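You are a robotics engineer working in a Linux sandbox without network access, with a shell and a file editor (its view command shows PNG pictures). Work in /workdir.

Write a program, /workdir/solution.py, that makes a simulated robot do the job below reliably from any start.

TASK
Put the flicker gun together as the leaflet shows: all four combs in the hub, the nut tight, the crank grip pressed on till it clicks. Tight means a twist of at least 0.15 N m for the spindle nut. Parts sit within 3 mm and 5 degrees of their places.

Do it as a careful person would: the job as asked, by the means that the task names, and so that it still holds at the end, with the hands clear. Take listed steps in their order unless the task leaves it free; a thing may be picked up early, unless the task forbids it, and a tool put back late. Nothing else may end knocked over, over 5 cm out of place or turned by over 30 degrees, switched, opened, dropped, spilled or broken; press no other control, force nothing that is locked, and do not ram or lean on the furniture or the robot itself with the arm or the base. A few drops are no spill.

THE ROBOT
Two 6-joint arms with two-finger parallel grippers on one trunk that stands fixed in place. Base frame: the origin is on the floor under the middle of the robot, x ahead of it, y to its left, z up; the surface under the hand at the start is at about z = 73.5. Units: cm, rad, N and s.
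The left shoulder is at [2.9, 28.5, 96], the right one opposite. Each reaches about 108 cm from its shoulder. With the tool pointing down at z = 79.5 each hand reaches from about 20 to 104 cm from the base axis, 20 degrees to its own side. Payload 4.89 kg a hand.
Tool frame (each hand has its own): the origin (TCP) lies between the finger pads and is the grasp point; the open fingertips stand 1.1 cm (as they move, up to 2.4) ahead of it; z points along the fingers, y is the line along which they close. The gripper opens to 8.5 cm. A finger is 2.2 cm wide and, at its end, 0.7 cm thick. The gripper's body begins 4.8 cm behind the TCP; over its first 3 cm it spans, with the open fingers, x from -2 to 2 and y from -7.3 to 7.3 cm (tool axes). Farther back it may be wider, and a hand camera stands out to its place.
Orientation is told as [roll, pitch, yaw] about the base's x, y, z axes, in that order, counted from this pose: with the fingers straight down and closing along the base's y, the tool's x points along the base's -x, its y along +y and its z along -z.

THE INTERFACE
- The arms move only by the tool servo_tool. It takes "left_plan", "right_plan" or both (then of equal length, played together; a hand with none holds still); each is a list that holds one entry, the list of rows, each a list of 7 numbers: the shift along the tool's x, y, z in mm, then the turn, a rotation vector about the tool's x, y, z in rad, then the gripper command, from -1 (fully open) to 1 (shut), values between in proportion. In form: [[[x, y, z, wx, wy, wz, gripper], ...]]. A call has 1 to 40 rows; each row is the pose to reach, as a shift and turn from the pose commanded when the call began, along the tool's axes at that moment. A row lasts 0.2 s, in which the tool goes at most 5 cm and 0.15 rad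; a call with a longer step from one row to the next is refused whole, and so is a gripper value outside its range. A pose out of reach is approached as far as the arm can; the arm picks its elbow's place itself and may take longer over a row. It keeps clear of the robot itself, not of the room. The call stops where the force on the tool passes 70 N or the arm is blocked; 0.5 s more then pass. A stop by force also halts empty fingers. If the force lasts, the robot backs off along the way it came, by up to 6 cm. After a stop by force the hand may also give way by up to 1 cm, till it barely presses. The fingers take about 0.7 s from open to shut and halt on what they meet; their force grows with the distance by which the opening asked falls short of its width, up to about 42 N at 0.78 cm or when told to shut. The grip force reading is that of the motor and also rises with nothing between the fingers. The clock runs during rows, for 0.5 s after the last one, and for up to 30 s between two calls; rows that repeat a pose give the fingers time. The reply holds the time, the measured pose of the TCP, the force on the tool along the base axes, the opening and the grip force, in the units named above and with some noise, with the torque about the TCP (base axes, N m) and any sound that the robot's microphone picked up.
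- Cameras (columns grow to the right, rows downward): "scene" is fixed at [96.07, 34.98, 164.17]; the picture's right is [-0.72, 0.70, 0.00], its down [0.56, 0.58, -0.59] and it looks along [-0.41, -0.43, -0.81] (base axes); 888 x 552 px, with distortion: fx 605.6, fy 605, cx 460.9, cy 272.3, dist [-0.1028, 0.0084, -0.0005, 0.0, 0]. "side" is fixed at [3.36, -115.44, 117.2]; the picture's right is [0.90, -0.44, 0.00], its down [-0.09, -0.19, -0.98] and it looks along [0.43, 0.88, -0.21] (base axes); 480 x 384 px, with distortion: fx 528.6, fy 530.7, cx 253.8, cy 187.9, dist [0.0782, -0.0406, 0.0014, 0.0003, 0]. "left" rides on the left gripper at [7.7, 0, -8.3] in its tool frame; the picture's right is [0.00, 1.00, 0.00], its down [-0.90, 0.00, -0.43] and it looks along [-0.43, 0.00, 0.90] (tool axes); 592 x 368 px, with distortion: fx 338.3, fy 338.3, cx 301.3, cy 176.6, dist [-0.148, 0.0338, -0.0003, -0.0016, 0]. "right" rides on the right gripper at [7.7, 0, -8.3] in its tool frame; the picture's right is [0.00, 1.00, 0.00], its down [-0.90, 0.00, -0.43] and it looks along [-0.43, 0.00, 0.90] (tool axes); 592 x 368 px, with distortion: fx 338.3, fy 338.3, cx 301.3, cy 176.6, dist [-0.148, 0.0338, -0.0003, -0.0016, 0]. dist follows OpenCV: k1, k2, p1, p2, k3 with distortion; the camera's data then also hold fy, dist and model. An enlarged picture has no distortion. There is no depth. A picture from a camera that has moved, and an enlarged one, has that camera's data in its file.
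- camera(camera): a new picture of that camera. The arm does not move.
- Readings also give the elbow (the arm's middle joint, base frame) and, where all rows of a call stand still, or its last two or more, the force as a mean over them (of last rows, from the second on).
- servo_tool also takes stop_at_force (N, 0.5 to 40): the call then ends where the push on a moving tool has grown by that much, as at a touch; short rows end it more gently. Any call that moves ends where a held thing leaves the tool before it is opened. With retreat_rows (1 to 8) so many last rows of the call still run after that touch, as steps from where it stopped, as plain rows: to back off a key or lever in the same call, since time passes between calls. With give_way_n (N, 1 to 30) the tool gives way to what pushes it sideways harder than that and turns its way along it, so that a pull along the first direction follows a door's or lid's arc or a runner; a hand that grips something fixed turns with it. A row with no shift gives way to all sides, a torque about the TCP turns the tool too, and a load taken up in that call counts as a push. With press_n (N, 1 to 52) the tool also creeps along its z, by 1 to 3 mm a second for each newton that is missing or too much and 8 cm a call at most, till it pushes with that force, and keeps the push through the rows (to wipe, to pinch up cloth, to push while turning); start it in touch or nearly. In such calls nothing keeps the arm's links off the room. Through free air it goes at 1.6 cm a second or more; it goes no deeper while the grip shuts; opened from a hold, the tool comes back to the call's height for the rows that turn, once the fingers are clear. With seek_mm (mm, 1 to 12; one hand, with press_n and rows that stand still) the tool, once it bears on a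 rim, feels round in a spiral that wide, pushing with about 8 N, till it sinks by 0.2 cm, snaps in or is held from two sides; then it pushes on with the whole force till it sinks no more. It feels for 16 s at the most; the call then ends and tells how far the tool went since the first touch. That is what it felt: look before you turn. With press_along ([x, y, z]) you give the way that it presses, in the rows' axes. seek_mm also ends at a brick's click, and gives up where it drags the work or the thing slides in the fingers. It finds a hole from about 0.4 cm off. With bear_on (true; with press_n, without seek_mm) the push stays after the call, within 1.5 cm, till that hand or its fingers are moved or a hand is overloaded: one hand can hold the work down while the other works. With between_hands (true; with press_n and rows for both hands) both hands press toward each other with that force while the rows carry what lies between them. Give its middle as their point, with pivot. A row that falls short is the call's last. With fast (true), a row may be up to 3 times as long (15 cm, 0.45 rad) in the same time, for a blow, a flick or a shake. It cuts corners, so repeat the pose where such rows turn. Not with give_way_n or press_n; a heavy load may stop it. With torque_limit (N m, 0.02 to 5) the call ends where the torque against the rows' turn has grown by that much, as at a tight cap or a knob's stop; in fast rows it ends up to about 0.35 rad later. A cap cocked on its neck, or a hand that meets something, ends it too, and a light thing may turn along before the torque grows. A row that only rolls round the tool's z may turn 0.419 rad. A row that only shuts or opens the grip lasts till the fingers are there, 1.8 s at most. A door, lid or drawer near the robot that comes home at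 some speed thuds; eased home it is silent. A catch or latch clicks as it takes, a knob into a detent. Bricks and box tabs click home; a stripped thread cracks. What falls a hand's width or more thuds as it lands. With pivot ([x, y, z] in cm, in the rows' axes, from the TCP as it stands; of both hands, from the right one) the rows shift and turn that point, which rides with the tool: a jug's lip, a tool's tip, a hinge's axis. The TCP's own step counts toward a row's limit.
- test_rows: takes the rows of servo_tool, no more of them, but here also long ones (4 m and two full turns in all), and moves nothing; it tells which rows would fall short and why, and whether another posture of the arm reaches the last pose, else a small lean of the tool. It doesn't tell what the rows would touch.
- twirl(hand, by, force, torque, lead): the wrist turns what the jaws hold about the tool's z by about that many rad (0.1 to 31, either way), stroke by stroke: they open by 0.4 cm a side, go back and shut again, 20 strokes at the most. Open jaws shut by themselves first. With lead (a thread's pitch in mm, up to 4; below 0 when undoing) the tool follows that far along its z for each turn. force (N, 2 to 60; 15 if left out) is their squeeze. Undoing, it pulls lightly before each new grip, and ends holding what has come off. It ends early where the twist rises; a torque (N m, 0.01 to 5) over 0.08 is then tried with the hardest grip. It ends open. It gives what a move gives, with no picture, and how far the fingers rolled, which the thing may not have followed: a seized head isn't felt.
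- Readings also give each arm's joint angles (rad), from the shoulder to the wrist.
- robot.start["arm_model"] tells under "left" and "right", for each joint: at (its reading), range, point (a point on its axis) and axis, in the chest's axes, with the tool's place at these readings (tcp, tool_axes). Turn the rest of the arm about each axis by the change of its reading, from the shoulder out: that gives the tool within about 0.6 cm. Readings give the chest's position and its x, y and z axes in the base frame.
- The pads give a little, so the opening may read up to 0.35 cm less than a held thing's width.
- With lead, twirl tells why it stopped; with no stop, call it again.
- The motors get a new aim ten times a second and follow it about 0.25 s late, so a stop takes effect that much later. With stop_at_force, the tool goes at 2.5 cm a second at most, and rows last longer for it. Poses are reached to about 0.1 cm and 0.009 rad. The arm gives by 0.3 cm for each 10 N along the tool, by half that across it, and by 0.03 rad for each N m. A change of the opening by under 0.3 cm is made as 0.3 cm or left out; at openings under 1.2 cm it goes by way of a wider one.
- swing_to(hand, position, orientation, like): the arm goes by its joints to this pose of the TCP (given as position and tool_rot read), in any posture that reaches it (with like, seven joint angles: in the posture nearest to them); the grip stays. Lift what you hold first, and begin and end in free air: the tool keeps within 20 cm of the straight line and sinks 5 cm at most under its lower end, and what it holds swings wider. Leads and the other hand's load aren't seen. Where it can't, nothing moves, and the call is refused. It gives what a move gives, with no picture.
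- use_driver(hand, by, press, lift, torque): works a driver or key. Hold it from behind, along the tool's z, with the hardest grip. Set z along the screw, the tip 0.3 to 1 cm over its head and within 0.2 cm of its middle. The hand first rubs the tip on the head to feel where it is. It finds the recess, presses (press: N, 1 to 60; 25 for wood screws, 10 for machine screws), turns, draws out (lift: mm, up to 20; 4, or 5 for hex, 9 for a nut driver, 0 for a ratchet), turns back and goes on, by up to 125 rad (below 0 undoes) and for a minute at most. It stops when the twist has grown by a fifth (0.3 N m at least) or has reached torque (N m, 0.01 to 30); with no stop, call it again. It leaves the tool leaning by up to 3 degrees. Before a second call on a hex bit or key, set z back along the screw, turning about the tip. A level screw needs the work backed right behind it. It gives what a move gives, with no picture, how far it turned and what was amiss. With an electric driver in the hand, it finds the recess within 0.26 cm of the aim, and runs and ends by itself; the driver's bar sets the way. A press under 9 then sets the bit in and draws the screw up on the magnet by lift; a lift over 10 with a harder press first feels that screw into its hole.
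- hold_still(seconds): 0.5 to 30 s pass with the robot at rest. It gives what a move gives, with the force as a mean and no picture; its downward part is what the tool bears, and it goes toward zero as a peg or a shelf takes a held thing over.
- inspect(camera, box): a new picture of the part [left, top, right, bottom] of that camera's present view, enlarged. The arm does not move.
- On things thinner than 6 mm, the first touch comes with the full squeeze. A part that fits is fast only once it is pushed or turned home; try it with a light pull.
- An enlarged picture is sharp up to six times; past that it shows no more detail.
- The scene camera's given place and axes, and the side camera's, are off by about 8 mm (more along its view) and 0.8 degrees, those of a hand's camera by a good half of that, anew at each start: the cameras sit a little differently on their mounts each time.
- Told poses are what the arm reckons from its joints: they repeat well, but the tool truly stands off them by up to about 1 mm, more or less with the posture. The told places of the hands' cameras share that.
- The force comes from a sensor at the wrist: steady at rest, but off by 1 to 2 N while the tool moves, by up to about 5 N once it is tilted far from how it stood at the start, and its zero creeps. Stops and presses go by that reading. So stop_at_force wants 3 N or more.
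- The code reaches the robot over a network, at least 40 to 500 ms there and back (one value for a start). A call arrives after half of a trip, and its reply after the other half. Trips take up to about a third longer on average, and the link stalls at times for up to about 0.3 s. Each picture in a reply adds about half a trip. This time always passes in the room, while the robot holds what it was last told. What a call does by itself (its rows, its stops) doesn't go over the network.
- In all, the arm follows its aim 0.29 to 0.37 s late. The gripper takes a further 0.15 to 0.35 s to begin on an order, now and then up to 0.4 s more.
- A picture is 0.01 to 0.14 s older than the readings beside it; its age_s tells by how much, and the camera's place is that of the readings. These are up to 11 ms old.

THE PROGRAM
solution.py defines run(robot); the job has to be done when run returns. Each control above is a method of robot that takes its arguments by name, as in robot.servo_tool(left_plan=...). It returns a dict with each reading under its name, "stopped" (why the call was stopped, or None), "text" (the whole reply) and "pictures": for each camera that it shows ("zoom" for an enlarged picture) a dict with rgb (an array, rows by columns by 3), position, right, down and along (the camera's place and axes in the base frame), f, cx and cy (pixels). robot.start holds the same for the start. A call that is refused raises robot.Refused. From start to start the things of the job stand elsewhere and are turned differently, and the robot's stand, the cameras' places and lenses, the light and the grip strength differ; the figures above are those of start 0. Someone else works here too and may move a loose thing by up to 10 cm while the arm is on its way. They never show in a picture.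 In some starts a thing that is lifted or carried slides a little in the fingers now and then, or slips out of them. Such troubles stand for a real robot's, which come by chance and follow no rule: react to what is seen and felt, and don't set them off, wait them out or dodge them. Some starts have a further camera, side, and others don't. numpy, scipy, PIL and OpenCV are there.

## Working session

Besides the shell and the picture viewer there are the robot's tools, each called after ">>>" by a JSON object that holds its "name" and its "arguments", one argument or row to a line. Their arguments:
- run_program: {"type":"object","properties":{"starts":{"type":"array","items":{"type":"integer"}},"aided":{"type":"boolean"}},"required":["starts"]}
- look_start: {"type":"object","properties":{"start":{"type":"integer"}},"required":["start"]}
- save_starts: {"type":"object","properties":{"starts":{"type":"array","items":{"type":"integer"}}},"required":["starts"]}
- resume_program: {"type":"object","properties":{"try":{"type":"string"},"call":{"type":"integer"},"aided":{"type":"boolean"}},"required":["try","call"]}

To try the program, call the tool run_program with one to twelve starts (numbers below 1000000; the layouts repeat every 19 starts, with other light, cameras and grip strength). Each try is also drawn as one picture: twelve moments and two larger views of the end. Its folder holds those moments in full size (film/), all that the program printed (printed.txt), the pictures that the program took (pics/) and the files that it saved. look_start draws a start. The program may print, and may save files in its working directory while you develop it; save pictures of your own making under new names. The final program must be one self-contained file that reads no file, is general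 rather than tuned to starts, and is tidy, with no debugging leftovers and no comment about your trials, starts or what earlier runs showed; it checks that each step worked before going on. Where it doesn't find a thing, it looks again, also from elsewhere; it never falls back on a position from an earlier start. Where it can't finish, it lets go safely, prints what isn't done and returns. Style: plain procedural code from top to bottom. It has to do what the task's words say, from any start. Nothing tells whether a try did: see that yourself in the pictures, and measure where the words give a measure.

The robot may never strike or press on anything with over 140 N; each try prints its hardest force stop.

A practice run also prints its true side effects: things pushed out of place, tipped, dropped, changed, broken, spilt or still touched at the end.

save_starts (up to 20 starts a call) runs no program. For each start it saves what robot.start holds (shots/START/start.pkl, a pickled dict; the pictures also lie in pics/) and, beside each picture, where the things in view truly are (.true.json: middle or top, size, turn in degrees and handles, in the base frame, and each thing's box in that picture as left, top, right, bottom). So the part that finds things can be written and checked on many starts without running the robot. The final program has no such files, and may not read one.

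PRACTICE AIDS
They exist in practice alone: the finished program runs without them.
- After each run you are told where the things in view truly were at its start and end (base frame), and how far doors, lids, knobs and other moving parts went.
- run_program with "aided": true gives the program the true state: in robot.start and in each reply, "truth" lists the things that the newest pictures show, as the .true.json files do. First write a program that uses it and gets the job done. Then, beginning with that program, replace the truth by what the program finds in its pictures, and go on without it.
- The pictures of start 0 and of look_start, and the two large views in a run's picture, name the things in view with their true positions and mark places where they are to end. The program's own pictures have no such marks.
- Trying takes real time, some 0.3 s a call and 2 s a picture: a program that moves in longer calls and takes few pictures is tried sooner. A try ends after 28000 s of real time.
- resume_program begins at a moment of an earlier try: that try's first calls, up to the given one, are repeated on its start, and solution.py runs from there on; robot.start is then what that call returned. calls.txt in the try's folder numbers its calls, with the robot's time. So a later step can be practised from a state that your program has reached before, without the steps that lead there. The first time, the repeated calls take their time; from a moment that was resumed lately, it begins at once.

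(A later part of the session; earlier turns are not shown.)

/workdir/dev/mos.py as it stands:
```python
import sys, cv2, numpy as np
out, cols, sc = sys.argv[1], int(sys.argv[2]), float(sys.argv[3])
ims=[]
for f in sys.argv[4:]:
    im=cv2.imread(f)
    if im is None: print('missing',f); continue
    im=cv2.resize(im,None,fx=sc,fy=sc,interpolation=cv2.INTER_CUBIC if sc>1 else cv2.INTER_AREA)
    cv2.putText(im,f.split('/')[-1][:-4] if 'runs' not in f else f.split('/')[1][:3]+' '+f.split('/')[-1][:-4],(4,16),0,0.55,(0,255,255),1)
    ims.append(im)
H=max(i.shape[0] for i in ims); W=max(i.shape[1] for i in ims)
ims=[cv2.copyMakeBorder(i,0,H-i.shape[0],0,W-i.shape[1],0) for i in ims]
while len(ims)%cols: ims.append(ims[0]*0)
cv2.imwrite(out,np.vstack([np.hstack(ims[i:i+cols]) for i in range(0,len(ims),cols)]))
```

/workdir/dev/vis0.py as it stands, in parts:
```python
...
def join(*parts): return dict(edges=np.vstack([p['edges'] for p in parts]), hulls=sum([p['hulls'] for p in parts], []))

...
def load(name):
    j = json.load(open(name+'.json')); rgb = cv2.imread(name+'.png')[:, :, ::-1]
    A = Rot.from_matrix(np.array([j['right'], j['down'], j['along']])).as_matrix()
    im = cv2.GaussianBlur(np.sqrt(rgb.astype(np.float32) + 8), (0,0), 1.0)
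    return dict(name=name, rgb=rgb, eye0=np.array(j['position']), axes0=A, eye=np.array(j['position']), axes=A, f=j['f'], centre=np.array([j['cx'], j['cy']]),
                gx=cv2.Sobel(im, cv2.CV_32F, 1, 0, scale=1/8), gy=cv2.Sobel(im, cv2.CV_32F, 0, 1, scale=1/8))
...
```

View /workdir/start0/pics/000_scene.png

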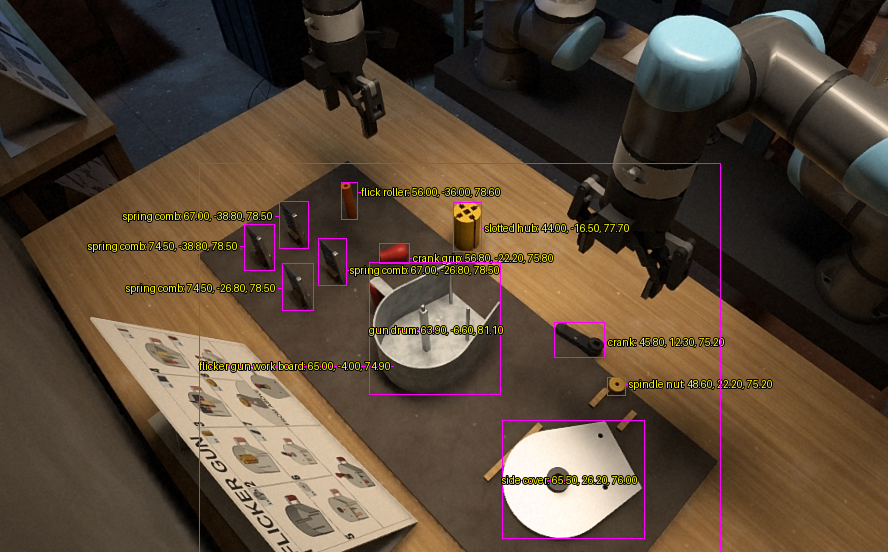

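```bash
cd /workdir; sed -e 's/\["stopped in row.*//' runs/010_start4/printed.txt | cut -c1-200 | grep -v '> servo' | head -150
```

```text
[33|23|c22] other {'name': 'leaflet', 'centre': [110.3, 5.6, 86.8], 'size': [42.0, 19.3, 26.5], 'yaw': -90.0, 'tilt': 0, 'foot_top_z': [73.5, 100.0]}
[33|23|c22] survey [('hub', [70.8, -7.9, 78.6]), ('comb', [82.4, -12.1, 78.5]), ('comb', [82.4, -24.1, 78.5]), ('comb', [89.9, -12.1, 78.5]), ('comb', [89.9, -24.1, 78.5]), ('roller', [71.4, -21.3, 78
[57|38|c32] calibrated left [-0.06 -0.24  0.32] [-0.09  0.42 -0.04] drum [80.58 10.99 74.43] lean -0.0 -0.0 head -0.1 [([78.9, 8.4, 81.1], -90.0, 0)]
[90|58|c43] calibrated right [-0.01  0.   -0.36] [-0.26 -0.18 -0.05] drum [80.54 11.03 74.42] lean 0.0 -0.0 head -0.2 [([78.9, 8.4, 81.1], -90.0, 0)]
[90|58|c43] == hub
[101|66|c49]    search hub q 0.91 [70.44 -7.56 74.40] lean 0.0 -0.1 head 172.7 centre [70.43 -7.56 78.6 ] true [([70.4, -7.6, 78.6], 173.0, 0)] v019
[101|66|c49]    plan right grasp [0.17 0.06 8.00] lean -3.6 9.7 head -159.7 seat 2 | pick tilt 10 stretch 58.1 roll 0.08 | put tilt 10 stretch 79.5 roll 0.12 cpu 0.1
[109|72|c53]    take hub q 0.92 change [-0.02 -0.03 -0.00] lean -0.1 -0.0 head 0.2 v020
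[116|75|c55]    lower False [70.23 -7.64 82.41] F [-0.5, 1.0, 0.5] M [-0.17, -0.07, -0.02] w 6.61 []
[123|84|c59]    check_hold hub q 0.78 change [0.06 0.01 -0.04] lean 0.1 -0.2 head -0.0 v021
[123|84|c59]    hold taken [0.01 -0.00 -0.01] lean 0.0 0.1 head -0.0 w 5.08 [([80.5, 11.1, 94.0], -180.0, 0)] believed [80.51 11.08 94.02]
[123|84|c60]    check_seat gun q 0.90 change [-0.05 0.04 -0.00] lean 0.0 0.0 head 0.0 v022
[144|113|c68]    lower True [-0.03 -0.05 0.23] lean -0.0 -0.0 head -0.1 F [-0.1, 0.0, 1.2] M [-0.06, 0.0, -0.02] w 5.08 
[146|116|c69]    lower True [-0.03 -0.05 0.23] lean -0.1 0.1 head -0.1 F [-1.3, -0.4, 0.6] M [-0.01, -0.11, -0.01] w 5.08 
[154|129|c76]    lower True [0.14 -0.03 0.21] lean -0.1 0.1 head 2.0 F [-3.0, -0.8, 2.2] M [0.02, -0.36, -0.03] w 5.08 
[155|132|c77]    lower True [0.13 -0.04 0.21] lean -0.1 0.1 head 2.0 F [-2.1, -0.4, 0.6] M [0.0, -0.27, -0.01] w 5.08 
[160|141|c81]    lower True [0.01 0.11 0.24] lean -0.1 0.2 head -1.6 F [0.0, 1.3, 0.3] M [-0.12, -0.05, -0.02] w 5.08 
[162|144|c82]    lower True [-0.01 0.08 0.24] lean -0.1 0.2 head -1.6 F [0.2, 1.2, 0.3] M [-0.13, -0.01, -0.03] w 5.08 
[170|158|c89]    lower True [-0.06 0.08 0.24] lean -0.0 -0.0 head -0.5 F [-2.4, -0.8, 1.2] M [-0.01, -0.16, 0.0] w 5.08 
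[171|161|c90]    lower True [-0.08 0.07 0.24] lean -0.1 0.1 head -0.5 F [-1.8, -0.7, 0.7] M [0.04, -0.17, -0.01] w 5.08 
[177|171|c95]    lower True [-0.11 -0.02 0.21] lean -0.1 0.1 head 1.9 F [-1.1, -0.1, 0.5] M [-0.02, -0.07, -0.02] w 5.08 
[179|174|c96]    lower True [-0.08 -0.03 0.20] lean -0.0 -0.0 head 1.8 F [-0.7, 0.2, 1.0] M [-0.06, -0.07, -0.02] w 5.08 
[189|184|c103]    inspect_gun gun q 0.83 change [0.07 0.04 -0.07] lean -0.0 -0.0 head 0.1 v024
[189|184|c103]    measure_part hub q 0.80 change [-0.07 -0.08 -0.00] lean -0.3 0.3 head 0.8 v024
[189|184|c103]    true [([80.5, 11.1, 78.9], -179.0, 0)] [([78.9, 8.5, 81.1], -90.0, 0)]
[189|184|c103] == comb
[201|193|c109]    search comb q 0.55 [89.56 -9.39 74.33] lean 2.5 -0.1 head -90.1 centre [ 89.55 -11.82  78.43] true [([82.0, -11.8, 78.5], -90.0, 2), ([82.0, -23.8, 78.5], -90.0, 2), ([89.5, -11.8, 7
[201|193|c109]    plan right grasp [3.24 0.00 9.05] lean 0.0 5.2 head 0.0 seat 1 | pick tilt 8 stretch 77.1 roll 1.72 | put tilt 5 stretch 79.5 roll 1.96 cpu 0.1
[211|199|c113]    take comb q 0.82 change [0.01 0.01 -0.01] lean -0.1 -0.3 head -0.1 v027
[218|203|c116]    lower False [ 89.51 -12.99  83.15] F [-0.7, 0.2, 0.8] M [-0.04, -0.11, 0.0] w 2.0 []
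[225|214|c120]    check_hold comb q 0.72 change [0.02 0.01 0.05] lean -0.1 0.5 head -0.1 v028
[225|214|c120]    hold taken [0.00 0.01 0.00] lean -0.0 -0.0 head -0.0 w 0.2 [([82.0, -11.8, 78.5], -90.0, 2)] believed [80.64  7.49 93.64]
[225|214|c121]    check_seat gun q 0.82 change [0.07 -0.12 -0.00] lean 0.0 0.0 head 0.0 v029
[244|246|c129]    lower True [-0.03 0.03 -0.05] lean 0.1 -0.1 head -0.1 F [-1.1, 0.8, 0.1] M [-0.11, -0.12, 0.0] w 0.2 
[257|255|c136]    inspect_gun gun q 0.73 change [-0.04 0.11 0.00] lean 0.0 0.0 head -0.2 v031
[257|255|c136]    measure_part comb q 0.64 change [-0.05 0.49 -1.12] lean -0.8 0.1 head 0.4 v031
[257|255|c136]    true [([82.0, -11.8, 78.5], -90.0, 2), ([82.0, -23.8, 78.5], -90.0, 2), ([80.7, 7.3, 78.9], -89.0, 0), ([89.5, -23.8, 78.5], -90.0, 2)] [([78.9, 8.5, 81.1], -90.0, 0)]
[257|255|c136] == comb
[270|262|c142]    search comb q 0.54 [89.57 -21.37 74.35] lean 2.6 -0.2 head -90.2 centre [ 89.55 -23.81  78.45] true [([82.0, -11.8, 78.5], -90.0, 2), ([82.0, -23.8, 78.5], -90.0, 2), ([80.7, 7.3, 78
[270|262|c142]    plan right grasp [3.10 0.00 9.06] lean 0.0 -0.0 head 0.0 seat 0 | pick tilt 3 stretch 74.8 roll 1.61 | put tilt 0 stretch 79.6 roll -2.66 cpu 0.1
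[280|267|c146]    take comb q 0.83 change [0.00 -0.02 0.02] lean -0.1 0.1 head -0.0 v034
[286|270|c148]    lower False [ 89.5  -24.88  83.22] F [-0.9, 0.5, 0.8] M [-0.08, -0.12, -0.01] w 2.0 []
[300|285|c153]    check_hold comb q 0.78 change [0.11 0.03 -0.15] lean -0.0 0.2 head -0.3 v035
[300|285|c153]    hold taken [0.11 0.03 -0.15] lean -0.0 0.2 head -0.3 w 0.2 [([82.0, -11.8, 78.5], -90.0, 2)] believed [76.64 11.02 93.64]
[300|285|c154]    check_seat gun q 0.51 change [-0.02 -0.05 0.00] lean 0.0 0.0 head -0.1 v036
[311|295|c161]    lower True [0.00 -0.05 8.13] lean 0.2 0.2 head -0.1 F [-1.5, 0.5, -0.2] M [-0.14, -0.17, -0.01] w 0.2 
[312|298|c162]    lower True [0.03 -0.02 8.11] lean 0.3 0.2 head -0.1 F [-1.8, 0.3, -0.2] M [-0.14, -0.18, -0.01] w 0.2 
[319|307|c169]    lower True [0.09 0.01 8.01] lean -0.1 -0.3 head 2.0 F [-0.5, 0.6, -1.0] M [-0.08, -0.06, 0.01] w 0.2 
[328|324|c170]    lower True [0.08 0.06 -0.19] lean -0.1 -0.2 head 2.0 F [-1.0, 0.4, 0.5] M [-0.03, -0.07, 0.01] w 0.2 
[341|333|c177]    inspect_gun gun q 0.76 change [0.05 0.06 0.03] lean -0.0 0.0 head 0.2 v038
[341|333|c177]    measure_part comb q 0.67 change [-0.03 0.06 -0.07] lean -0.2 1.0 head 2.0 v038
[341|333|c177]    true [([82.0, -11.8, 78.5], -90.0, 2), ([82.0, -23.8, 78.5], -90.0, 2), ([80.8, 7.3, 78.9], -89.0, 0), ([76.8, 11.0, 78.9], -178.0, 1)] [([79.0, 8.5, 81.1], -90.0, 0)]
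[341|333|c177] == comb
[353|340|c183]    search comb q 0.54 [82.08 -9.37 74.31] lean 2.6 -0.1 head -90.2 centre [ 82.07 -11.82  78.41] true [([82.0, -11.8, 78.5], -90.0, 2), ([82.0, -23.8, 78.5], -90.0, 2), ([80.8, 7.3, 78.
[353|341|c183]    plan left grasp [2.68 0.00 9.00] lean 0.0 -15.5 head 0.0 seat 0 | pick tilt 13 stretch 80.2 roll 1.14 | put tilt 15 stretch 70.1 roll -0.23 cpu 0.1
[369|349|c188]    inspect_gun gun q 0.73 change [0.01 -0.04 0.04] lean -0.0 -0.0 head -0.0 v042
[384|357|c194]    search comb q 0.54 [82.05 -9.39 74.46] lean 2.5 -0.1 head -89.6 centre [ 82.07 -11.83  78.55] true [([82.0, -11.8, 78.5], -90.0, 2), ([82.0, -23.8, 78.5], -90.0, 2), ([80.8, 7.3, 78.
[384|357|c194]    plan left grasp [2.68 0.00 9.00] lean 0.0 -15.5 head 0.0 seat 0 | pick tilt 13 stretch 80.1 roll 1.13 | put tilt 15 stretch 70.1 roll -0.23 cpu 0.1
[397|364|c199]    take comb q 0.79 change [-0.01 0.03 0.02] lean -0.0 0.2 head -0.4 v045
[405|368|c204]    lower False [ 82.12 -12.48  83.39] F [-0.3, 0.1, 0.2] M [-0.02, -0.05, 0.04] w 2.0 []
[413|380|c208]    check_hold comb q 0.72 change [0.15 0.01 -0.10] lean -0.1 -0.9 head -0.1 v046
[413|380|c208]    hold taken [0.15 0.01 -0.10] lean -0.1 -0.9 head -0.1 w 0.2 [([84.3, 11.2, 93.5], 1.0, 0)] believed [84.39 11.24 93.48]
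[413|381|c209]    check_seat gun q 0.52 change [0.04 0.06 0.00] lean 0.0 -0.0 head -0.0 v047
[432|414|c217]    lower True [-0.04 -0.03 -0.10] lean -0.2 -0.2 head -0.0 F [-0.4, -0.5, 1.1] M [0.02, -0.04, 0.04] w 0.2 
[448|426|c225]    inspect_gun gun q 0.71 change [-0.02 -0.04 -0.02] lean -0.0 0.0 head 0.1 v049
[448|426|c225]    measure_part comb q 0.63 change [-0.08 -0.01 0.04] lean -0.1 0.7 head -0.4 v049
[448|426|c225]    true [([84.4, 11.2, 78.9], 1.0, 1), ([82.0, -23.8, 78.5], -90.0, 2), ([80.8, 7.3, 78.9], -89.0, 0), ([76.8, 11.0, 78.9], -178.0, 1)] [([79.0, 8.5, 81.1], -90.0, 0)]
[448|426|c225] == comb
[462|436|c230]    inspect_gun gun q 0.74 change [-0.05 0.05 0.02] lean 0.0 0.0 head -0.0 v051
[475|444|c236]    search comb q 0.55 [82.07 -21.38 74.33] lean 2.5 -0.0 head -90.3 centre [ 82.05 -23.82  78.43] true [([84.4, 11.2, 78.9], 1.0, 1), ([82.0, -23.8, 78.5], -90.0, 2), ([80.8, 7.3, 78.9]
[475|445|c236]    plan right grasp [3.08 0.00 9.35] lean 0.0 -20.6 head 0.0 seat 0 | pick tilt 18 stretch 69.7 roll 1.73 | put tilt 21 stretch 80.7 roll -1.12 cpu 0.1
[485|451|c240]    take comb q 0.82 change [-0.00 0.02 0.02] lean -0.0 0.2 head 0.0 v054
[492|456|c243]    lower False [ 82.15 -24.84  83.45] F [-0.5, -0.5, -0.2] M [0.04, -0.08, 0.03] w 1.97 []
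[504|472|c248]    check_hold comb q 0.71 change [0.15 0.03 0.07] lean -0.1 0.2 head -0.3 v055
[504|472|c248]    hold taken [0.15 0.03 0.07] lean -0.1 0.2 head -0.3 w 0.2 [([84.4, 11.2, 78.9], 1.0, 1)] believed [80.61 15.18 93.77]
[504|472|c249]    check_seat gun q 0.63 change [-0.05 0.01 0.00] lean -0.0 -0.0 head -0.0 v056
[523|504|c257]    lower False [0.03 0.02 -0.08] lean 0.2 0.3 head -0.2 F [-0.4, 0.3, 5.8] M [-0.17, 0.04, 0.0] w 0.2 []
[534|515|c264]    inspect_gun gun q 0.74 change [0.06 -0.02 -0.07] lean -0.0 -0.0 head -0.0 v058
[534|515|c264]    measure_part comb q 0.50 change [-0.80 0.34 0.84] lean -0.8 0.0 head 0.2 v058
[534|515|c264]    true [([84.4, 11.2, 78.9], 1.0, 1), ([80.6, 14.9, 78.9], 91.0, 0), ([80.8, 7.3, 78.9], -89.0, 1), ([76.8, 11.0, 78.9], -178.0, 1)] [([79.0, 8.5, 81.1], -90.0, 0)]
[534|515|c264] == roller
[547|523|c270]    search roller q 0.95 [71.05 -20.97 74.39] lean 0.0 -0.2 head -79.4 centre [ 71.04 -20.97  78.59] true [([71.0, -21.0, 78.6], -90.0, 0)] v060
[547|525|c270]    plan right grasp [-0.00 -0.11 8.46] lean 5.2 -0.2 head 87.6 seat 1 | pick tilt 5 stretch 55.6 roll -0.03 | put tilt 5 stretch 79.6 roll -1.27 cpu 1.9
[556|530|c274]    take roller q 0.94 change [-0.02 0.02 0.00] lean -0.1 0.0 head -0.0 v061
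[562|533|c276]    lower False [ 70.9  -20.96  82.9 ] F [-1.0, 0.2, -0.4] M [-0.05, -0.14, 0.02] w 3.45 []
[571|546|c280]    check_hold roller q 0.72 change [0.02 0.00 -0.13] lean -0.6 -0.1 head -0.0 v062
[571|546|c280]    hold taken [0.02 0.00 -0.13] lean -0.6 -0.1 head -0.0 w 1.77 [([74.6, 14.5, 93.7], 1.0, 0)] believed [74.58 14.56 93.58]
[571|546|c281]    check_seat gun q 0.68 change [-0.03 -0.05 0.00] lean 0.0 0.0 head -0.0 v063
[589|572|c288]    lower True [-0.01 0.03 -0.09] lean -0.3 -0.0 head -0.1 F [-0.9, 0.6, 0.9] M [-0.09, -0.14, 0.0] w 1.77 
[600|582|c295]    inspect_gun gun q 0.76 change [0.03 0.04 0.02] lean -0.0 -0.0 head 0.1 v065
[600|582|c295]    measure_part roller q 0.85 change [0.05 -0.01 -0.03] lean 0.1 -0.3 head -4.9 v065
[600|582|c295]    true [([74.5, 14.4, 78.9], 0.0, 0)] [([79.0, 8.5, 81.1], -90.0, 0)]
[600|582|c295] == cover
[618|592|c300]    inspect_gun gun q 0.71 change [0.06 -0.03 0.03] lean -0.0 0.0 head 0.1 v067
[628|600|c306]    search cover q 0.90 [87.18 36.58 75.25] lean 0.2 -0.2 head 13.6 centre [85.67 36.21 76.09] true [([85.6, 36.2, 76.0], -76.0, 0)] v069
[628|600|c306]    plan left grasp [-0.00 -0.00 2.90] lean 0.0 -0.0 head 60.0 seat 0 | pick tilt 0 stretch 70.4 roll -1.19 | put tilt 0 stretch 72.4 roll -1.27 cpu 0.1
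[638|606|c310]    take cover q 0.95 change [0.02 0.01 -0.01] lean 0.0 0.2 head 0.0 v070
[645|610|c314]    lower False [87.1  36.59 78.07] F [-0.5, 0.6, 0.4] M [-0.1, -0.09, 0.03] w 5.25 []
[653|623|c318]    check_hold cover q 0.51 change [-0.03 -0.04 -0.05] lean 0.0 0.1 head 0.0 v071
[653|623|c318]    hold taken [-0.03 -0.04 -0.05] lean 0.0 0.1 head 0.0 w 3.13 [([79.2, 11.2, 90.7], -98.0, 0)] believed [79.2  10.98 90.74]
[665|640|c324]    lower True [-0.04 -0.02 1.05] lean 0.4 0.3 head 0.1 F [-0.2, 0.6, -1.7] M [-0.09, -0.07, 0.02] w 3.13 
[666|644|c325]    lower True [-0.03 -0.00 0.99] lean 0.4 0.3 head 0.3 F [-0.6, 0.4, -2.2] M [-0.05, -0.15, 0.04] w 3.16 
[674|663|c332]    lower True [0.04 0.01 0.95] lean 0.0 -0.1 head 1.7 F [-1.0, 0.4, -0.4] M [-0.06, -0.08, 0.04] w 3.16 
[676|667|c333]    lower True [0.04 0.01 0.91] lean 0.0 -0.1 head 1.7 F [-0.9, 0.4, -1.0] M [-0.06, -0.08, 0.04] w 3.16 
[682|681|c339]    lower True [0.00 0.06 0.89] lean 0.0 0.2 head -1.5 F [-1.6, -2.1, -1.7] M [-0.06, -0.05, 0.01] w 3.16 
[684|685|c340]    lower True [0.01 0.06 0.90] lean 0.0 0.2 head -1.5 F [-1.7, -2.6, 0.0] M [0.0, 0.0, 0.03] w 3.16 
[691|705|c347]    lower True [-0.07 0.04 0.96] lean 0.2 -0.3 head 0.0 F [2.0, -0.9, -1.1] M [-0.13, -0.18, 0.02] w 3.16 
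[693|708|c348]    lower True [-0.07 0.02 0.95] lean 0.2 -0.2 head 0.0 F [0.2, 0.4, -1.5] M [-0.14, -0.1, 0.01] w 3.16 
[700|720|c355]    lower True [-0.12 -0.02 0.90] lean 0.2 0.5 head 1.6 F [-0.7, 0.3, -1.0] M [-0.04, -0.07, 0.04] w 3.16 
[702|724|c356]    lower True [-0.13 -0.02 0.85] lean 0.2 0.5 head 1.6 F [-0.4, 0.3, -1.0] M [-0.04, 0.0, 0.02] w 3.16 
[709|740|c363]    lower True [-0.02 -0.10 0.90] lean 0.0 0.0 head -1.5 F [0.3, 1.2, -0.6] M [-0.09, -0.03, 0.01] w 3.16 
[711|744|c364]    lower True [-0.03 -0.09 0.87] lean 0.3 0.0 head -1.5 F [0.0, 0.9, -1.2] M [-0.05, -0.11, 0.02] w 3.16 
[717|762|c370]    lower True [0.05 -0.08 0.91] lean -0.0 0.2 head 0.0 F [-0.6, 0.2, -1.4] M [-0.06, -0.14, 0.03] w 3.16 
[718|765|c371]    lower True [0.03 -0.07 0.92] lean -0.1 0.1 head 0.1 F [-0.8, 1.0, -0.7] M [-0.15, -0.07, 0.01] w 3.16 
[724|779|c376]    lower True [0.24 0.03 0.90] lean 0.0 0.2 head 1.9 F [-1.5, 0.1, 0.5] M [-0.04, -0.11, 0.02] w 3.16 
[726|782|c377]    lower True [0.22 0.04 0.85] lean 0.2 0.6 head 1.9 F [-1.1, 0.6, 0.5] M [-0.09, -0.12, -0.02] w 3.16 
[733|799|c384]    lower True [0.23 0.04 0.92] lean 0.3 0.2 head -1.6 F [-1.1, 0.6, -0.8] M [-0.07, -0.1, 0.03] w 3.16 
[734|802|c385]    lower True [0.22 0.04 0.88] lean 0.3 0.2 head -1.6 F [-0.6, 0.3, -1.3] M [-0.03, -0.07, 0.03] w 3.16 
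[742|823|c392]    lower True [0.05 0.21 0.88] lean 0.1 0.6 head -0.1 F [-0.7, 0.2, -1.1] M [-0.05, -0.08, 0.02] w 3.16 
[743|826|c393]    lower True [0.04 0.20 0.87] lean 0.1 0.6 head -0.1 F [-0.6, 0.9, -0.9] M [-0.12, -0.05, 0.02] w 3.16 
[750|842|c399]    lower True [-0.03 0.13 0.91] lean 0.2 -0.0 head 2.1 F [-0.8, -0.2, -0.5] M [0.03, -0.09, 0.04] w 3.16 
[751|846|c400]    lower True [0.01 0.10 0.89] lean 0.2 -0.1 head 2.1 F [-1.0, 0.6, -0.8] M [-0.11, -0.13, 0.03] w 3.16 
[758|866|c407]    lower True [-0.14 0.22 0.92] lean 0.1 0.6 head -1.8 F [0.2, 0.6, -1.9] M [-0.18, -0.1, 0.01] w 3.16 
[760|869|c408]    lower True [-0.13 0.23 0.83] lean 0.3 0.9 head -1.8 F [-0.3, 0.0, -1.4] M [-0.03, -0.07, 0.0] w 3.16 
[767|889|c415]    lower True [-0.10 0.08 0.87] lean 0.0 0.5 head -0.3 F [-0.4, 1.0, -1.1] M [-0.02, -0.11, 0.0] w 3.16 
[769|893|c416]    lower True [-0.10 0.08 0.86] lean 0.0 0.5 head -0.3 F [-0.3, 1.3, -1.2] M [-0.08, -0.1, 0.01] w 3.16 
[776|910|c423]    lower True [-0.23 0.02 0.91] lean -0.1 0.4 head 1.9 F [-0.6, 0.1, -1.3] M [-0.04, -0.11, 0.0] w 3.16 
[778|913|c424]    lower True [-0.23 0.03 0.87] lean 0.1 0.5 head 1.9 F [-0.3, 0.0, 0.0] M [0.05, 0.02, 0.01] w 3.16 
[785|931|c431]    lower True [-0.15 -0.08 0.92] lean -0.1 0.2 head -1.5 F [-0.9, 0.6, -0.3] M [-0.08, -0.06, 0.02] w 3.16 
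[786|935|c432]    lower True [-0.18 -0.06 0.89] lean 0.0 0.3 head -1.5 F [-0.6, 0.8, -0.5] M [-0.11, -0.03, 0.02] w 3.16 
[791|948|c436]    lower True [-0.05 -0.14 0.88] lean 0.1 0.3 head -0.3 F [-0.6, 0.9, -0.9] M [-0.12, -0.03, 0.03] w 3.16 
[792|952|c437]    lower True [-0.05 -0.14 0.88] lean 0.1 0.3 head -0.4 F [-1.0, 0.6, -0.8] M [-0.09, -0.09, 0.02] w 3.16 
[796|962|c440]    lower True [0.00 -0.18 0.94] lean -0.1 0.1 head 1.7 F [-3.0, 1.7, -0.9] M [0.03, -0.08, 0.01] w 3.13 
[798|966|c441]    lower True [0.01 -0.18 0.94] lean -0.1 0.1 head 1.7 F [-2.9, 2.2, 0.2] M [-0.01, 0.03, 0.01] w 3.16 
[806|984|c448]    lower True [0.07 -0.13 0.94] lean 0.4 -0.0 head -1.6 F [-0.5, 0.6, -1.2] M [-0.12, -0.13, 0.0] w 3.16 
[807|987|c449]    lower True [0.08 -0.14 0.92] lean 0.2 -0.2 head -1.6 F [-0.5, 0.3, -0.3] M [-0.05, -0.09, 0.01] w 3.16 
[815|1004|c456]    lower True [0.18 -0.05 0.87] lean 0.2 0.4 head 0.0 F [-0.5, 0.1, -0.6] M [-0.06, -0.04, 0.01] w 3.16 
[816|1007|c457]    lower True [0.19 -0.05 0.92] lean -0.1 -0.0 head 0.0 F [-1.2, 0.0, -0.9] M [-0.03, -0.12, 0.02] w 3.16 
Traceback (most recent call last):
  File "solution.py", line 1200, in run
    for name in STEPS: install(name)
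                       ~~~~~~~^^^^^^
  File "solution.py", line 1117, in <lambda>
    globals()[name] = lambda *a, **k: f(inner, *a, **k)
                                      ~^^^^^^^^^^^^^^^^
  File "solution.py", line 1171, in w_install
```

```bash
cd /workdir; python3 - <<'E'
import json,glob
for s in range(19):
    seen={}
    for f in glob.glob(f'shots/{s}/pics/*.true.json'):
        for t in json.load(open(f))['things']: seen[(t['name'],tuple(t['centre']))]=t
    print(s, ' | '.join('%s %s y%.0f t%.0f'%(t['name'].split()[-1][:5], ','.join('%.1f'%v for v in t['centre']), t['yaw'], t['tilt']) for t in sorted(seen.values(), key=lambda t:t['name']) if 'comb' not in t['name'] and 'leaf' not in t['name']))
E
```

```text
0 crank 45.8,12.3,75.2 y-78 t18 | grip 56.8,-22.2,75.8 y-120 t82 | rolle 56.0,-36.0,78.6 y-90 t0 | board 65.0,-4.0,74.9 y-90 t0 | drum 63.9,-6.6,81.1 y-90 t0 | cover 65.5,26.2,76.0 y-113 t0 | hub 44.0,-16.5,77.7 y80 t0 | nut 48.6,22.2,75.2 y175 t0
1 crank 50.0,22.1,76.3 y111 t0 | grip 51.5,-42.3,75.8 y45 t82 | rolle 56.0,-36.0,78.6 y-90 t0 | board 65.0,-4.0,74.9 y-90 t0 | drum 63.9,-6.6,81.1 y-90 t0 | cover 70.4,22.1,76.0 y-78 t0 | hub 48.6,-16.6,78.6 y53 t0 | nut 48.4,33.0,75.2 y57 t0
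2 crank 49.3,49.1,75.5 y-139 t0 | grip 45.4,-27.9,75.2 y-124 t97 | rolle 56.0,-21.0,78.6 y-90 t0 | board 65.0,11.0,74.9 y-90 t0 | drum 63.9,8.4,81.1 y-90 t0 | cover 70.8,45.0,76.0 y15 t5 | hub 58.7,-11.5,78.6 y-48 t0 | nut 54.5,24.7,75.2 y-144 t0
3 crank 55.2,38.3,75.5 y-85 t0 | grip 55.0,-45.8,75.4 y-169 t70 | rolle 56.0,-31.0,78.6 y-90 t0 | board 65.0,1.0,74.9 y-90 t0 | drum 63.9,-1.6,81.1 y-90 t0 | cover 68.4,28.4,76.0 y-87 t0 | hub 40.7,-9.2,77.7 y-50 t0 | nut 33.2,14.9,74.3 y-22 t0
4 crank 66.5,35.5,76.2 y31 t14 | grip 67.7,-26.6,75.8 y-43 t82 | rolle 71.0,-21.0,78.6 y-90 t0 | board 80.0,11.0,74.9 y-90 t0 | drum 78.9,8.4,81.1 y-90 t0 | cover 85.5,36.2,76.0 y-76 t0 | hub 70.4,-7.6,78.6 y173 t0 | nut 72.2,23.8,75.2 y-90 t0
5 crank 65.7,16.6,75.5 y72 t0 | grip 57.2,-42.6,75.7 y124 t75 | rolle 66.0,-36.0,78.6 y-90 t0 | board 75.0,-4.0,74.9 y-90 t0 | drum 73.9,-6.6,81.1 y-90 t0 | cover 82.2,32.3,75.9 y151 t4 | hub 63.5,-25.7,78.6 y149 t0 | nut 41.8,5.9,74.3 y-129 t0
6 crank 56.9,35.7,75.5 y-168 t0 | grip 65.4,-42.1,75.8 y66 t82 | rolle 66.0,-31.0,78.6 y-90 t0 | board 75.0,1.0,74.9 y-90 t0 | drum 73.9,-1.6,81.1 y-90 t0 | cover 82.0,33.1,76.0 y-118 t5 | hub 68.1,-23.6,78.6 y150 t0 | nut 66.9,28.6,75.2 y-59 t0
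7 crank 56.4,32.3,76.3 y-105 t0 | grip 54.7,-5.7,75.8 y-7 t82 | rolle 61.0,-26.0,78.6 y-90 t0 | board 70.0,6.0,74.9 y-90 t0 | drum 68.9,3.4,81.1 y-90 t0 | cover 75.9,37.9,76.0 y63 t5 | hub 54.0,-33.3,78.6 y-62 t0 | nut 38.9,26.3,74.3 y16 t0
8 crank 54.6,22.8,74.6 y85 t0 | grip 59.7,-14.8,75.8 y-95 t82 | rolle 66.0,-36.0,78.6 y-90 t0 | drum 73.9,-6.6,81.1 y-90 t0 | cover 84.5,26.3,76.0 y-171 t5 | hub 60.3,-47.9,78.6 y-85 t0 | nut 65.7,11.1,75.2 y71 t0
9 crank 51.9,39.3,75.5 y-11 t13 | grip 59.1,-6.9,75.8 y34 t82 | rolle 61.0,-21.0,78.6 y-90 t0 | board 70.0,11.0,74.9 y-90 t0 | drum 68.9,8.4,81.1 y-90 t0 | cover 78.9,46.8,75.9 y-55 t4 | hub 45.6,-30.7,76.0 y92 t90 | nut 61.2,27.0,75.2 y103 t0
10 crank 57.6,24.7,75.9 y-3 t23 | grip 59.1,-24.7,75.8 y18 t82 | rolle 61.0,-31.0,78.6 y-90 t0 | board 70.0,1.0,74.9 y-90 t0 | drum 68.9,-1.6,81.1 y-90 t0 | cover 76.5,29.2,76.0 y-1 t0 | hub 46.6,-6.8,77.7 y-68 t0 | nut 47.6,19.2,74.3 y32 t0
11 crank 50.3,36.5,75.5 y6 t0 | grip 62.1,-56.1,75.0 y-112 t81 | rolle 56.0,-31.0,78.6 y-90 t0 | board 65.0,1.0,74.9 y-90 t0 | drum 63.9,-1.6,81.1 y-90 t0 | cover 69.1,30.3,76.0 y135 t0 | hub 40.0,-10.2,77.7 y-24 t0 | nut 50.7,6.5,75.2 y-165 t0
12 crank 43.3,12.5,74.6 y-112 t0 | grip 55.8,-55.9,74.9 y94 t80 | rolle 56.0,-36.0,78.6 y-90 t0 | board 65.0,-4.0,74.9 y-90 t0 | drum 63.9,-6.6,81.1 y-90 t0 | cover 65.6,24.3,76.0 y118 t0 | hub 51.6,-26.2,78.6 y-103 t0 | nut 49.4,23.2,75.2 y-60 t0
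13 crank 55.6,31.7,75.3 y-18 t9 | grip 62.9,-33.2,75.8 y-105 t82 | rolle 66.0,-26.0,78.6 y-90 t0 | board 75.0,6.0,74.9 y-90 t0 | drum 73.9,3.4,81.1 y-90 t0 | cover 77.8,32.9,76.0 y20 t0 | hub 66.2,-46.1,76.0 y167 t90 | nut 63.4,29.7,75.2 y-168 t0
14 crank 54.9,22.5,75.2 y26 t9 | grip 57.9,-50.5,75.8 y-118 t82 | rolle 66.0,-41.0,78.6 y-90 t0 | board 75.0,-9.0,74.9 y-90 t0 | drum 73.9,-11.6,81.1 y-90 t0 | cover 70.5,24.6,76.0 y91 t5 | hub 50.1,-19.0,76.0 y-118 t90 | nut 62.4,12.7,75.2 y-80 t0
15 crank 66.8,20.2,75.5 y-179 t0 | grip 63.2,-50.1,75.8 y167 t82 | rolle 71.0,-41.0,78.6 y-90 t0 | board 80.0,-9.0,74.9 y-90 t0 | drum 78.9,-11.6,81.1 y-90 t0 | cover 86.9,17.9,76.0 y24 t0 | hub 71.1,-29.1,78.6 y99 t0 | nut 66.5,28.7,75.2 y164 t0
16 crank 53.4,34.3,75.5 y171 t0 | grip 50.5,-41.1,75.8 y-47 t82 | rolle 56.0,-36.0,78.6 y-90 t0 | board 65.0,-4.0,74.9 y-90 t0 | drum 63.9,-6.6,81.1 y-90 t0 | cover 71.9,29.7,76.0 y-51 t5 | hub 50.1,-3.3,78.6 y81 t0 | nut 32.6,21.0,74.3 y-38 t0
17 crank 50.6,49.2,75.5 y-104 t0 | grip 58.8,-25.5,75.8 y-51 t82 | rolle 56.0,-21.0,78.6 y-90 t0 | board 65.0,11.0,74.9 y-90 t0 | drum 63.9,8.4,81.1 y-90 t0 | cover 67.1,35.0,76.0 y159 t0 | hub 54.2,-33.1,78.6 y94 t0 | nut 45.5,6.6,74.6 y-63 t43
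18 crank 59.5,31.0,75.5 y-81 t0 | grip 63.2,-7.9,75.8 y-42 t82 | rolle 66.0,-21.0,78.6 y-90 t0 | board 75.0,11.0,74.9 y-90 t0 | drum 73.9,8.4,81.1 y-90 t0 | cover 83.6,43.0,76.0 y-2 t5 | hub 50.8,6.5,77.7 y89 t0 | nut 61.7,1.8,75.2 y1 t0
```

```bash
cd /workdir; python3 - <<'E'
import pickle
for s in range(19):
    st=pickle.load(open(f'shots/{s}/start.pkl','rb'))
    p=st['pictures']
    print(s, {k:([round(x) for x in v['position']], round(v['f']), v['rgb'].shape[:2]) for k,v in p.items() if k in('scene','side')})
E
python3 dev/mos.py tmp/m.png 3 0.8 runs/010_start4/v028*.jpg runs/010_start4/v035*.jpg runs/010_start4/v046*.jpg runs/010_start4/v062*.jpg runs/010_start4/v021*.jpg runs/010_start4/v071*.jpg
```

```text
0 {'scene': ([96, 35, 164], 606, (552, 888)), 'side': ([3, -115, 117], 529, (384, 480))}
1 {'scene': ([15, -70, 140], 590, (552, 888)), 'side': ([0, -149, 149], 529, (384, 480))}
2 {'scene': ([17, 71, 151], 654, (552, 888)), 'side': ([12, -103, 114], 529, (384, 480))}
3 {'scene': ([86, 65, 146], 560, (552, 888)), 'side': ([24, -88, 119], 435, (384, 480))}
4 {'scene': ([51, -36, 164], 555, (552, 888)), 'side': ([-4, -83, 113], 529, (384, 480))}
5 {'scene': ([100, -102, 163], 703, (552, 888)), 'side': ([15, -114, 117], 529, (384, 480))}
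6 {'scene': ([103, 53, 160], 556, (552, 888)), 'side': ([5, 62, 113], 434, (384, 480))}
7 {'scene': ([98, -79, 184], 703, (552, 888)), 'side': ([3, -107, 122], 529, (384, 480))}
8 {'scene': ([41, -59, 171], 548, (552, 888)), 'side': ([44, -99, 111], 492, (384, 480))}
9 {'scene': ([31, -99, 161], 703, (552, 888)), 'side': ([-23, -132, 144], 529, (384, 480))}
10 {'scene': ([84, -53, 160], 548, (552, 888)), 'side': ([42, -86, 112], 419, (384, 480))}
11 {'scene': ([9, -85, 141], 647, (552, 888)), 'side': ([-41, -148, 141], 529, (384, 480))}
12 {'scene': ([28, -87, 142], 562, (552, 888)), 'side': ([17, -168, 145], 529, (384, 480))}
13 {'scene': ([39, 69, 147], 557, (552, 888)), 'side': ([15, -115, 130], 529, (384, 480))}
14 {'scene': ([21, -77, 137], 579, (552, 888)), 'side': ([-19, -144, 143], 529, (384, 480))}
15 {'scene': ([21, -108, 153], 703, (552, 888)), 'side': ([12, 54, 107], 459, (384, 480))}
16 {'scene': ([69, 55, 163], 501, (552, 888)), 'side': ([42, -88, 114], 451, (384, 480))}
17 {'scene': ([15, -36, 166], 682, (552, 888)), 'side': ([43, -81, 122], 477, (384, 480))}
18 {'scene': ([70, -40, 169], 546, (552, 888)), 'side': ([-7, -89, 128], 529, (384, 480))}
```

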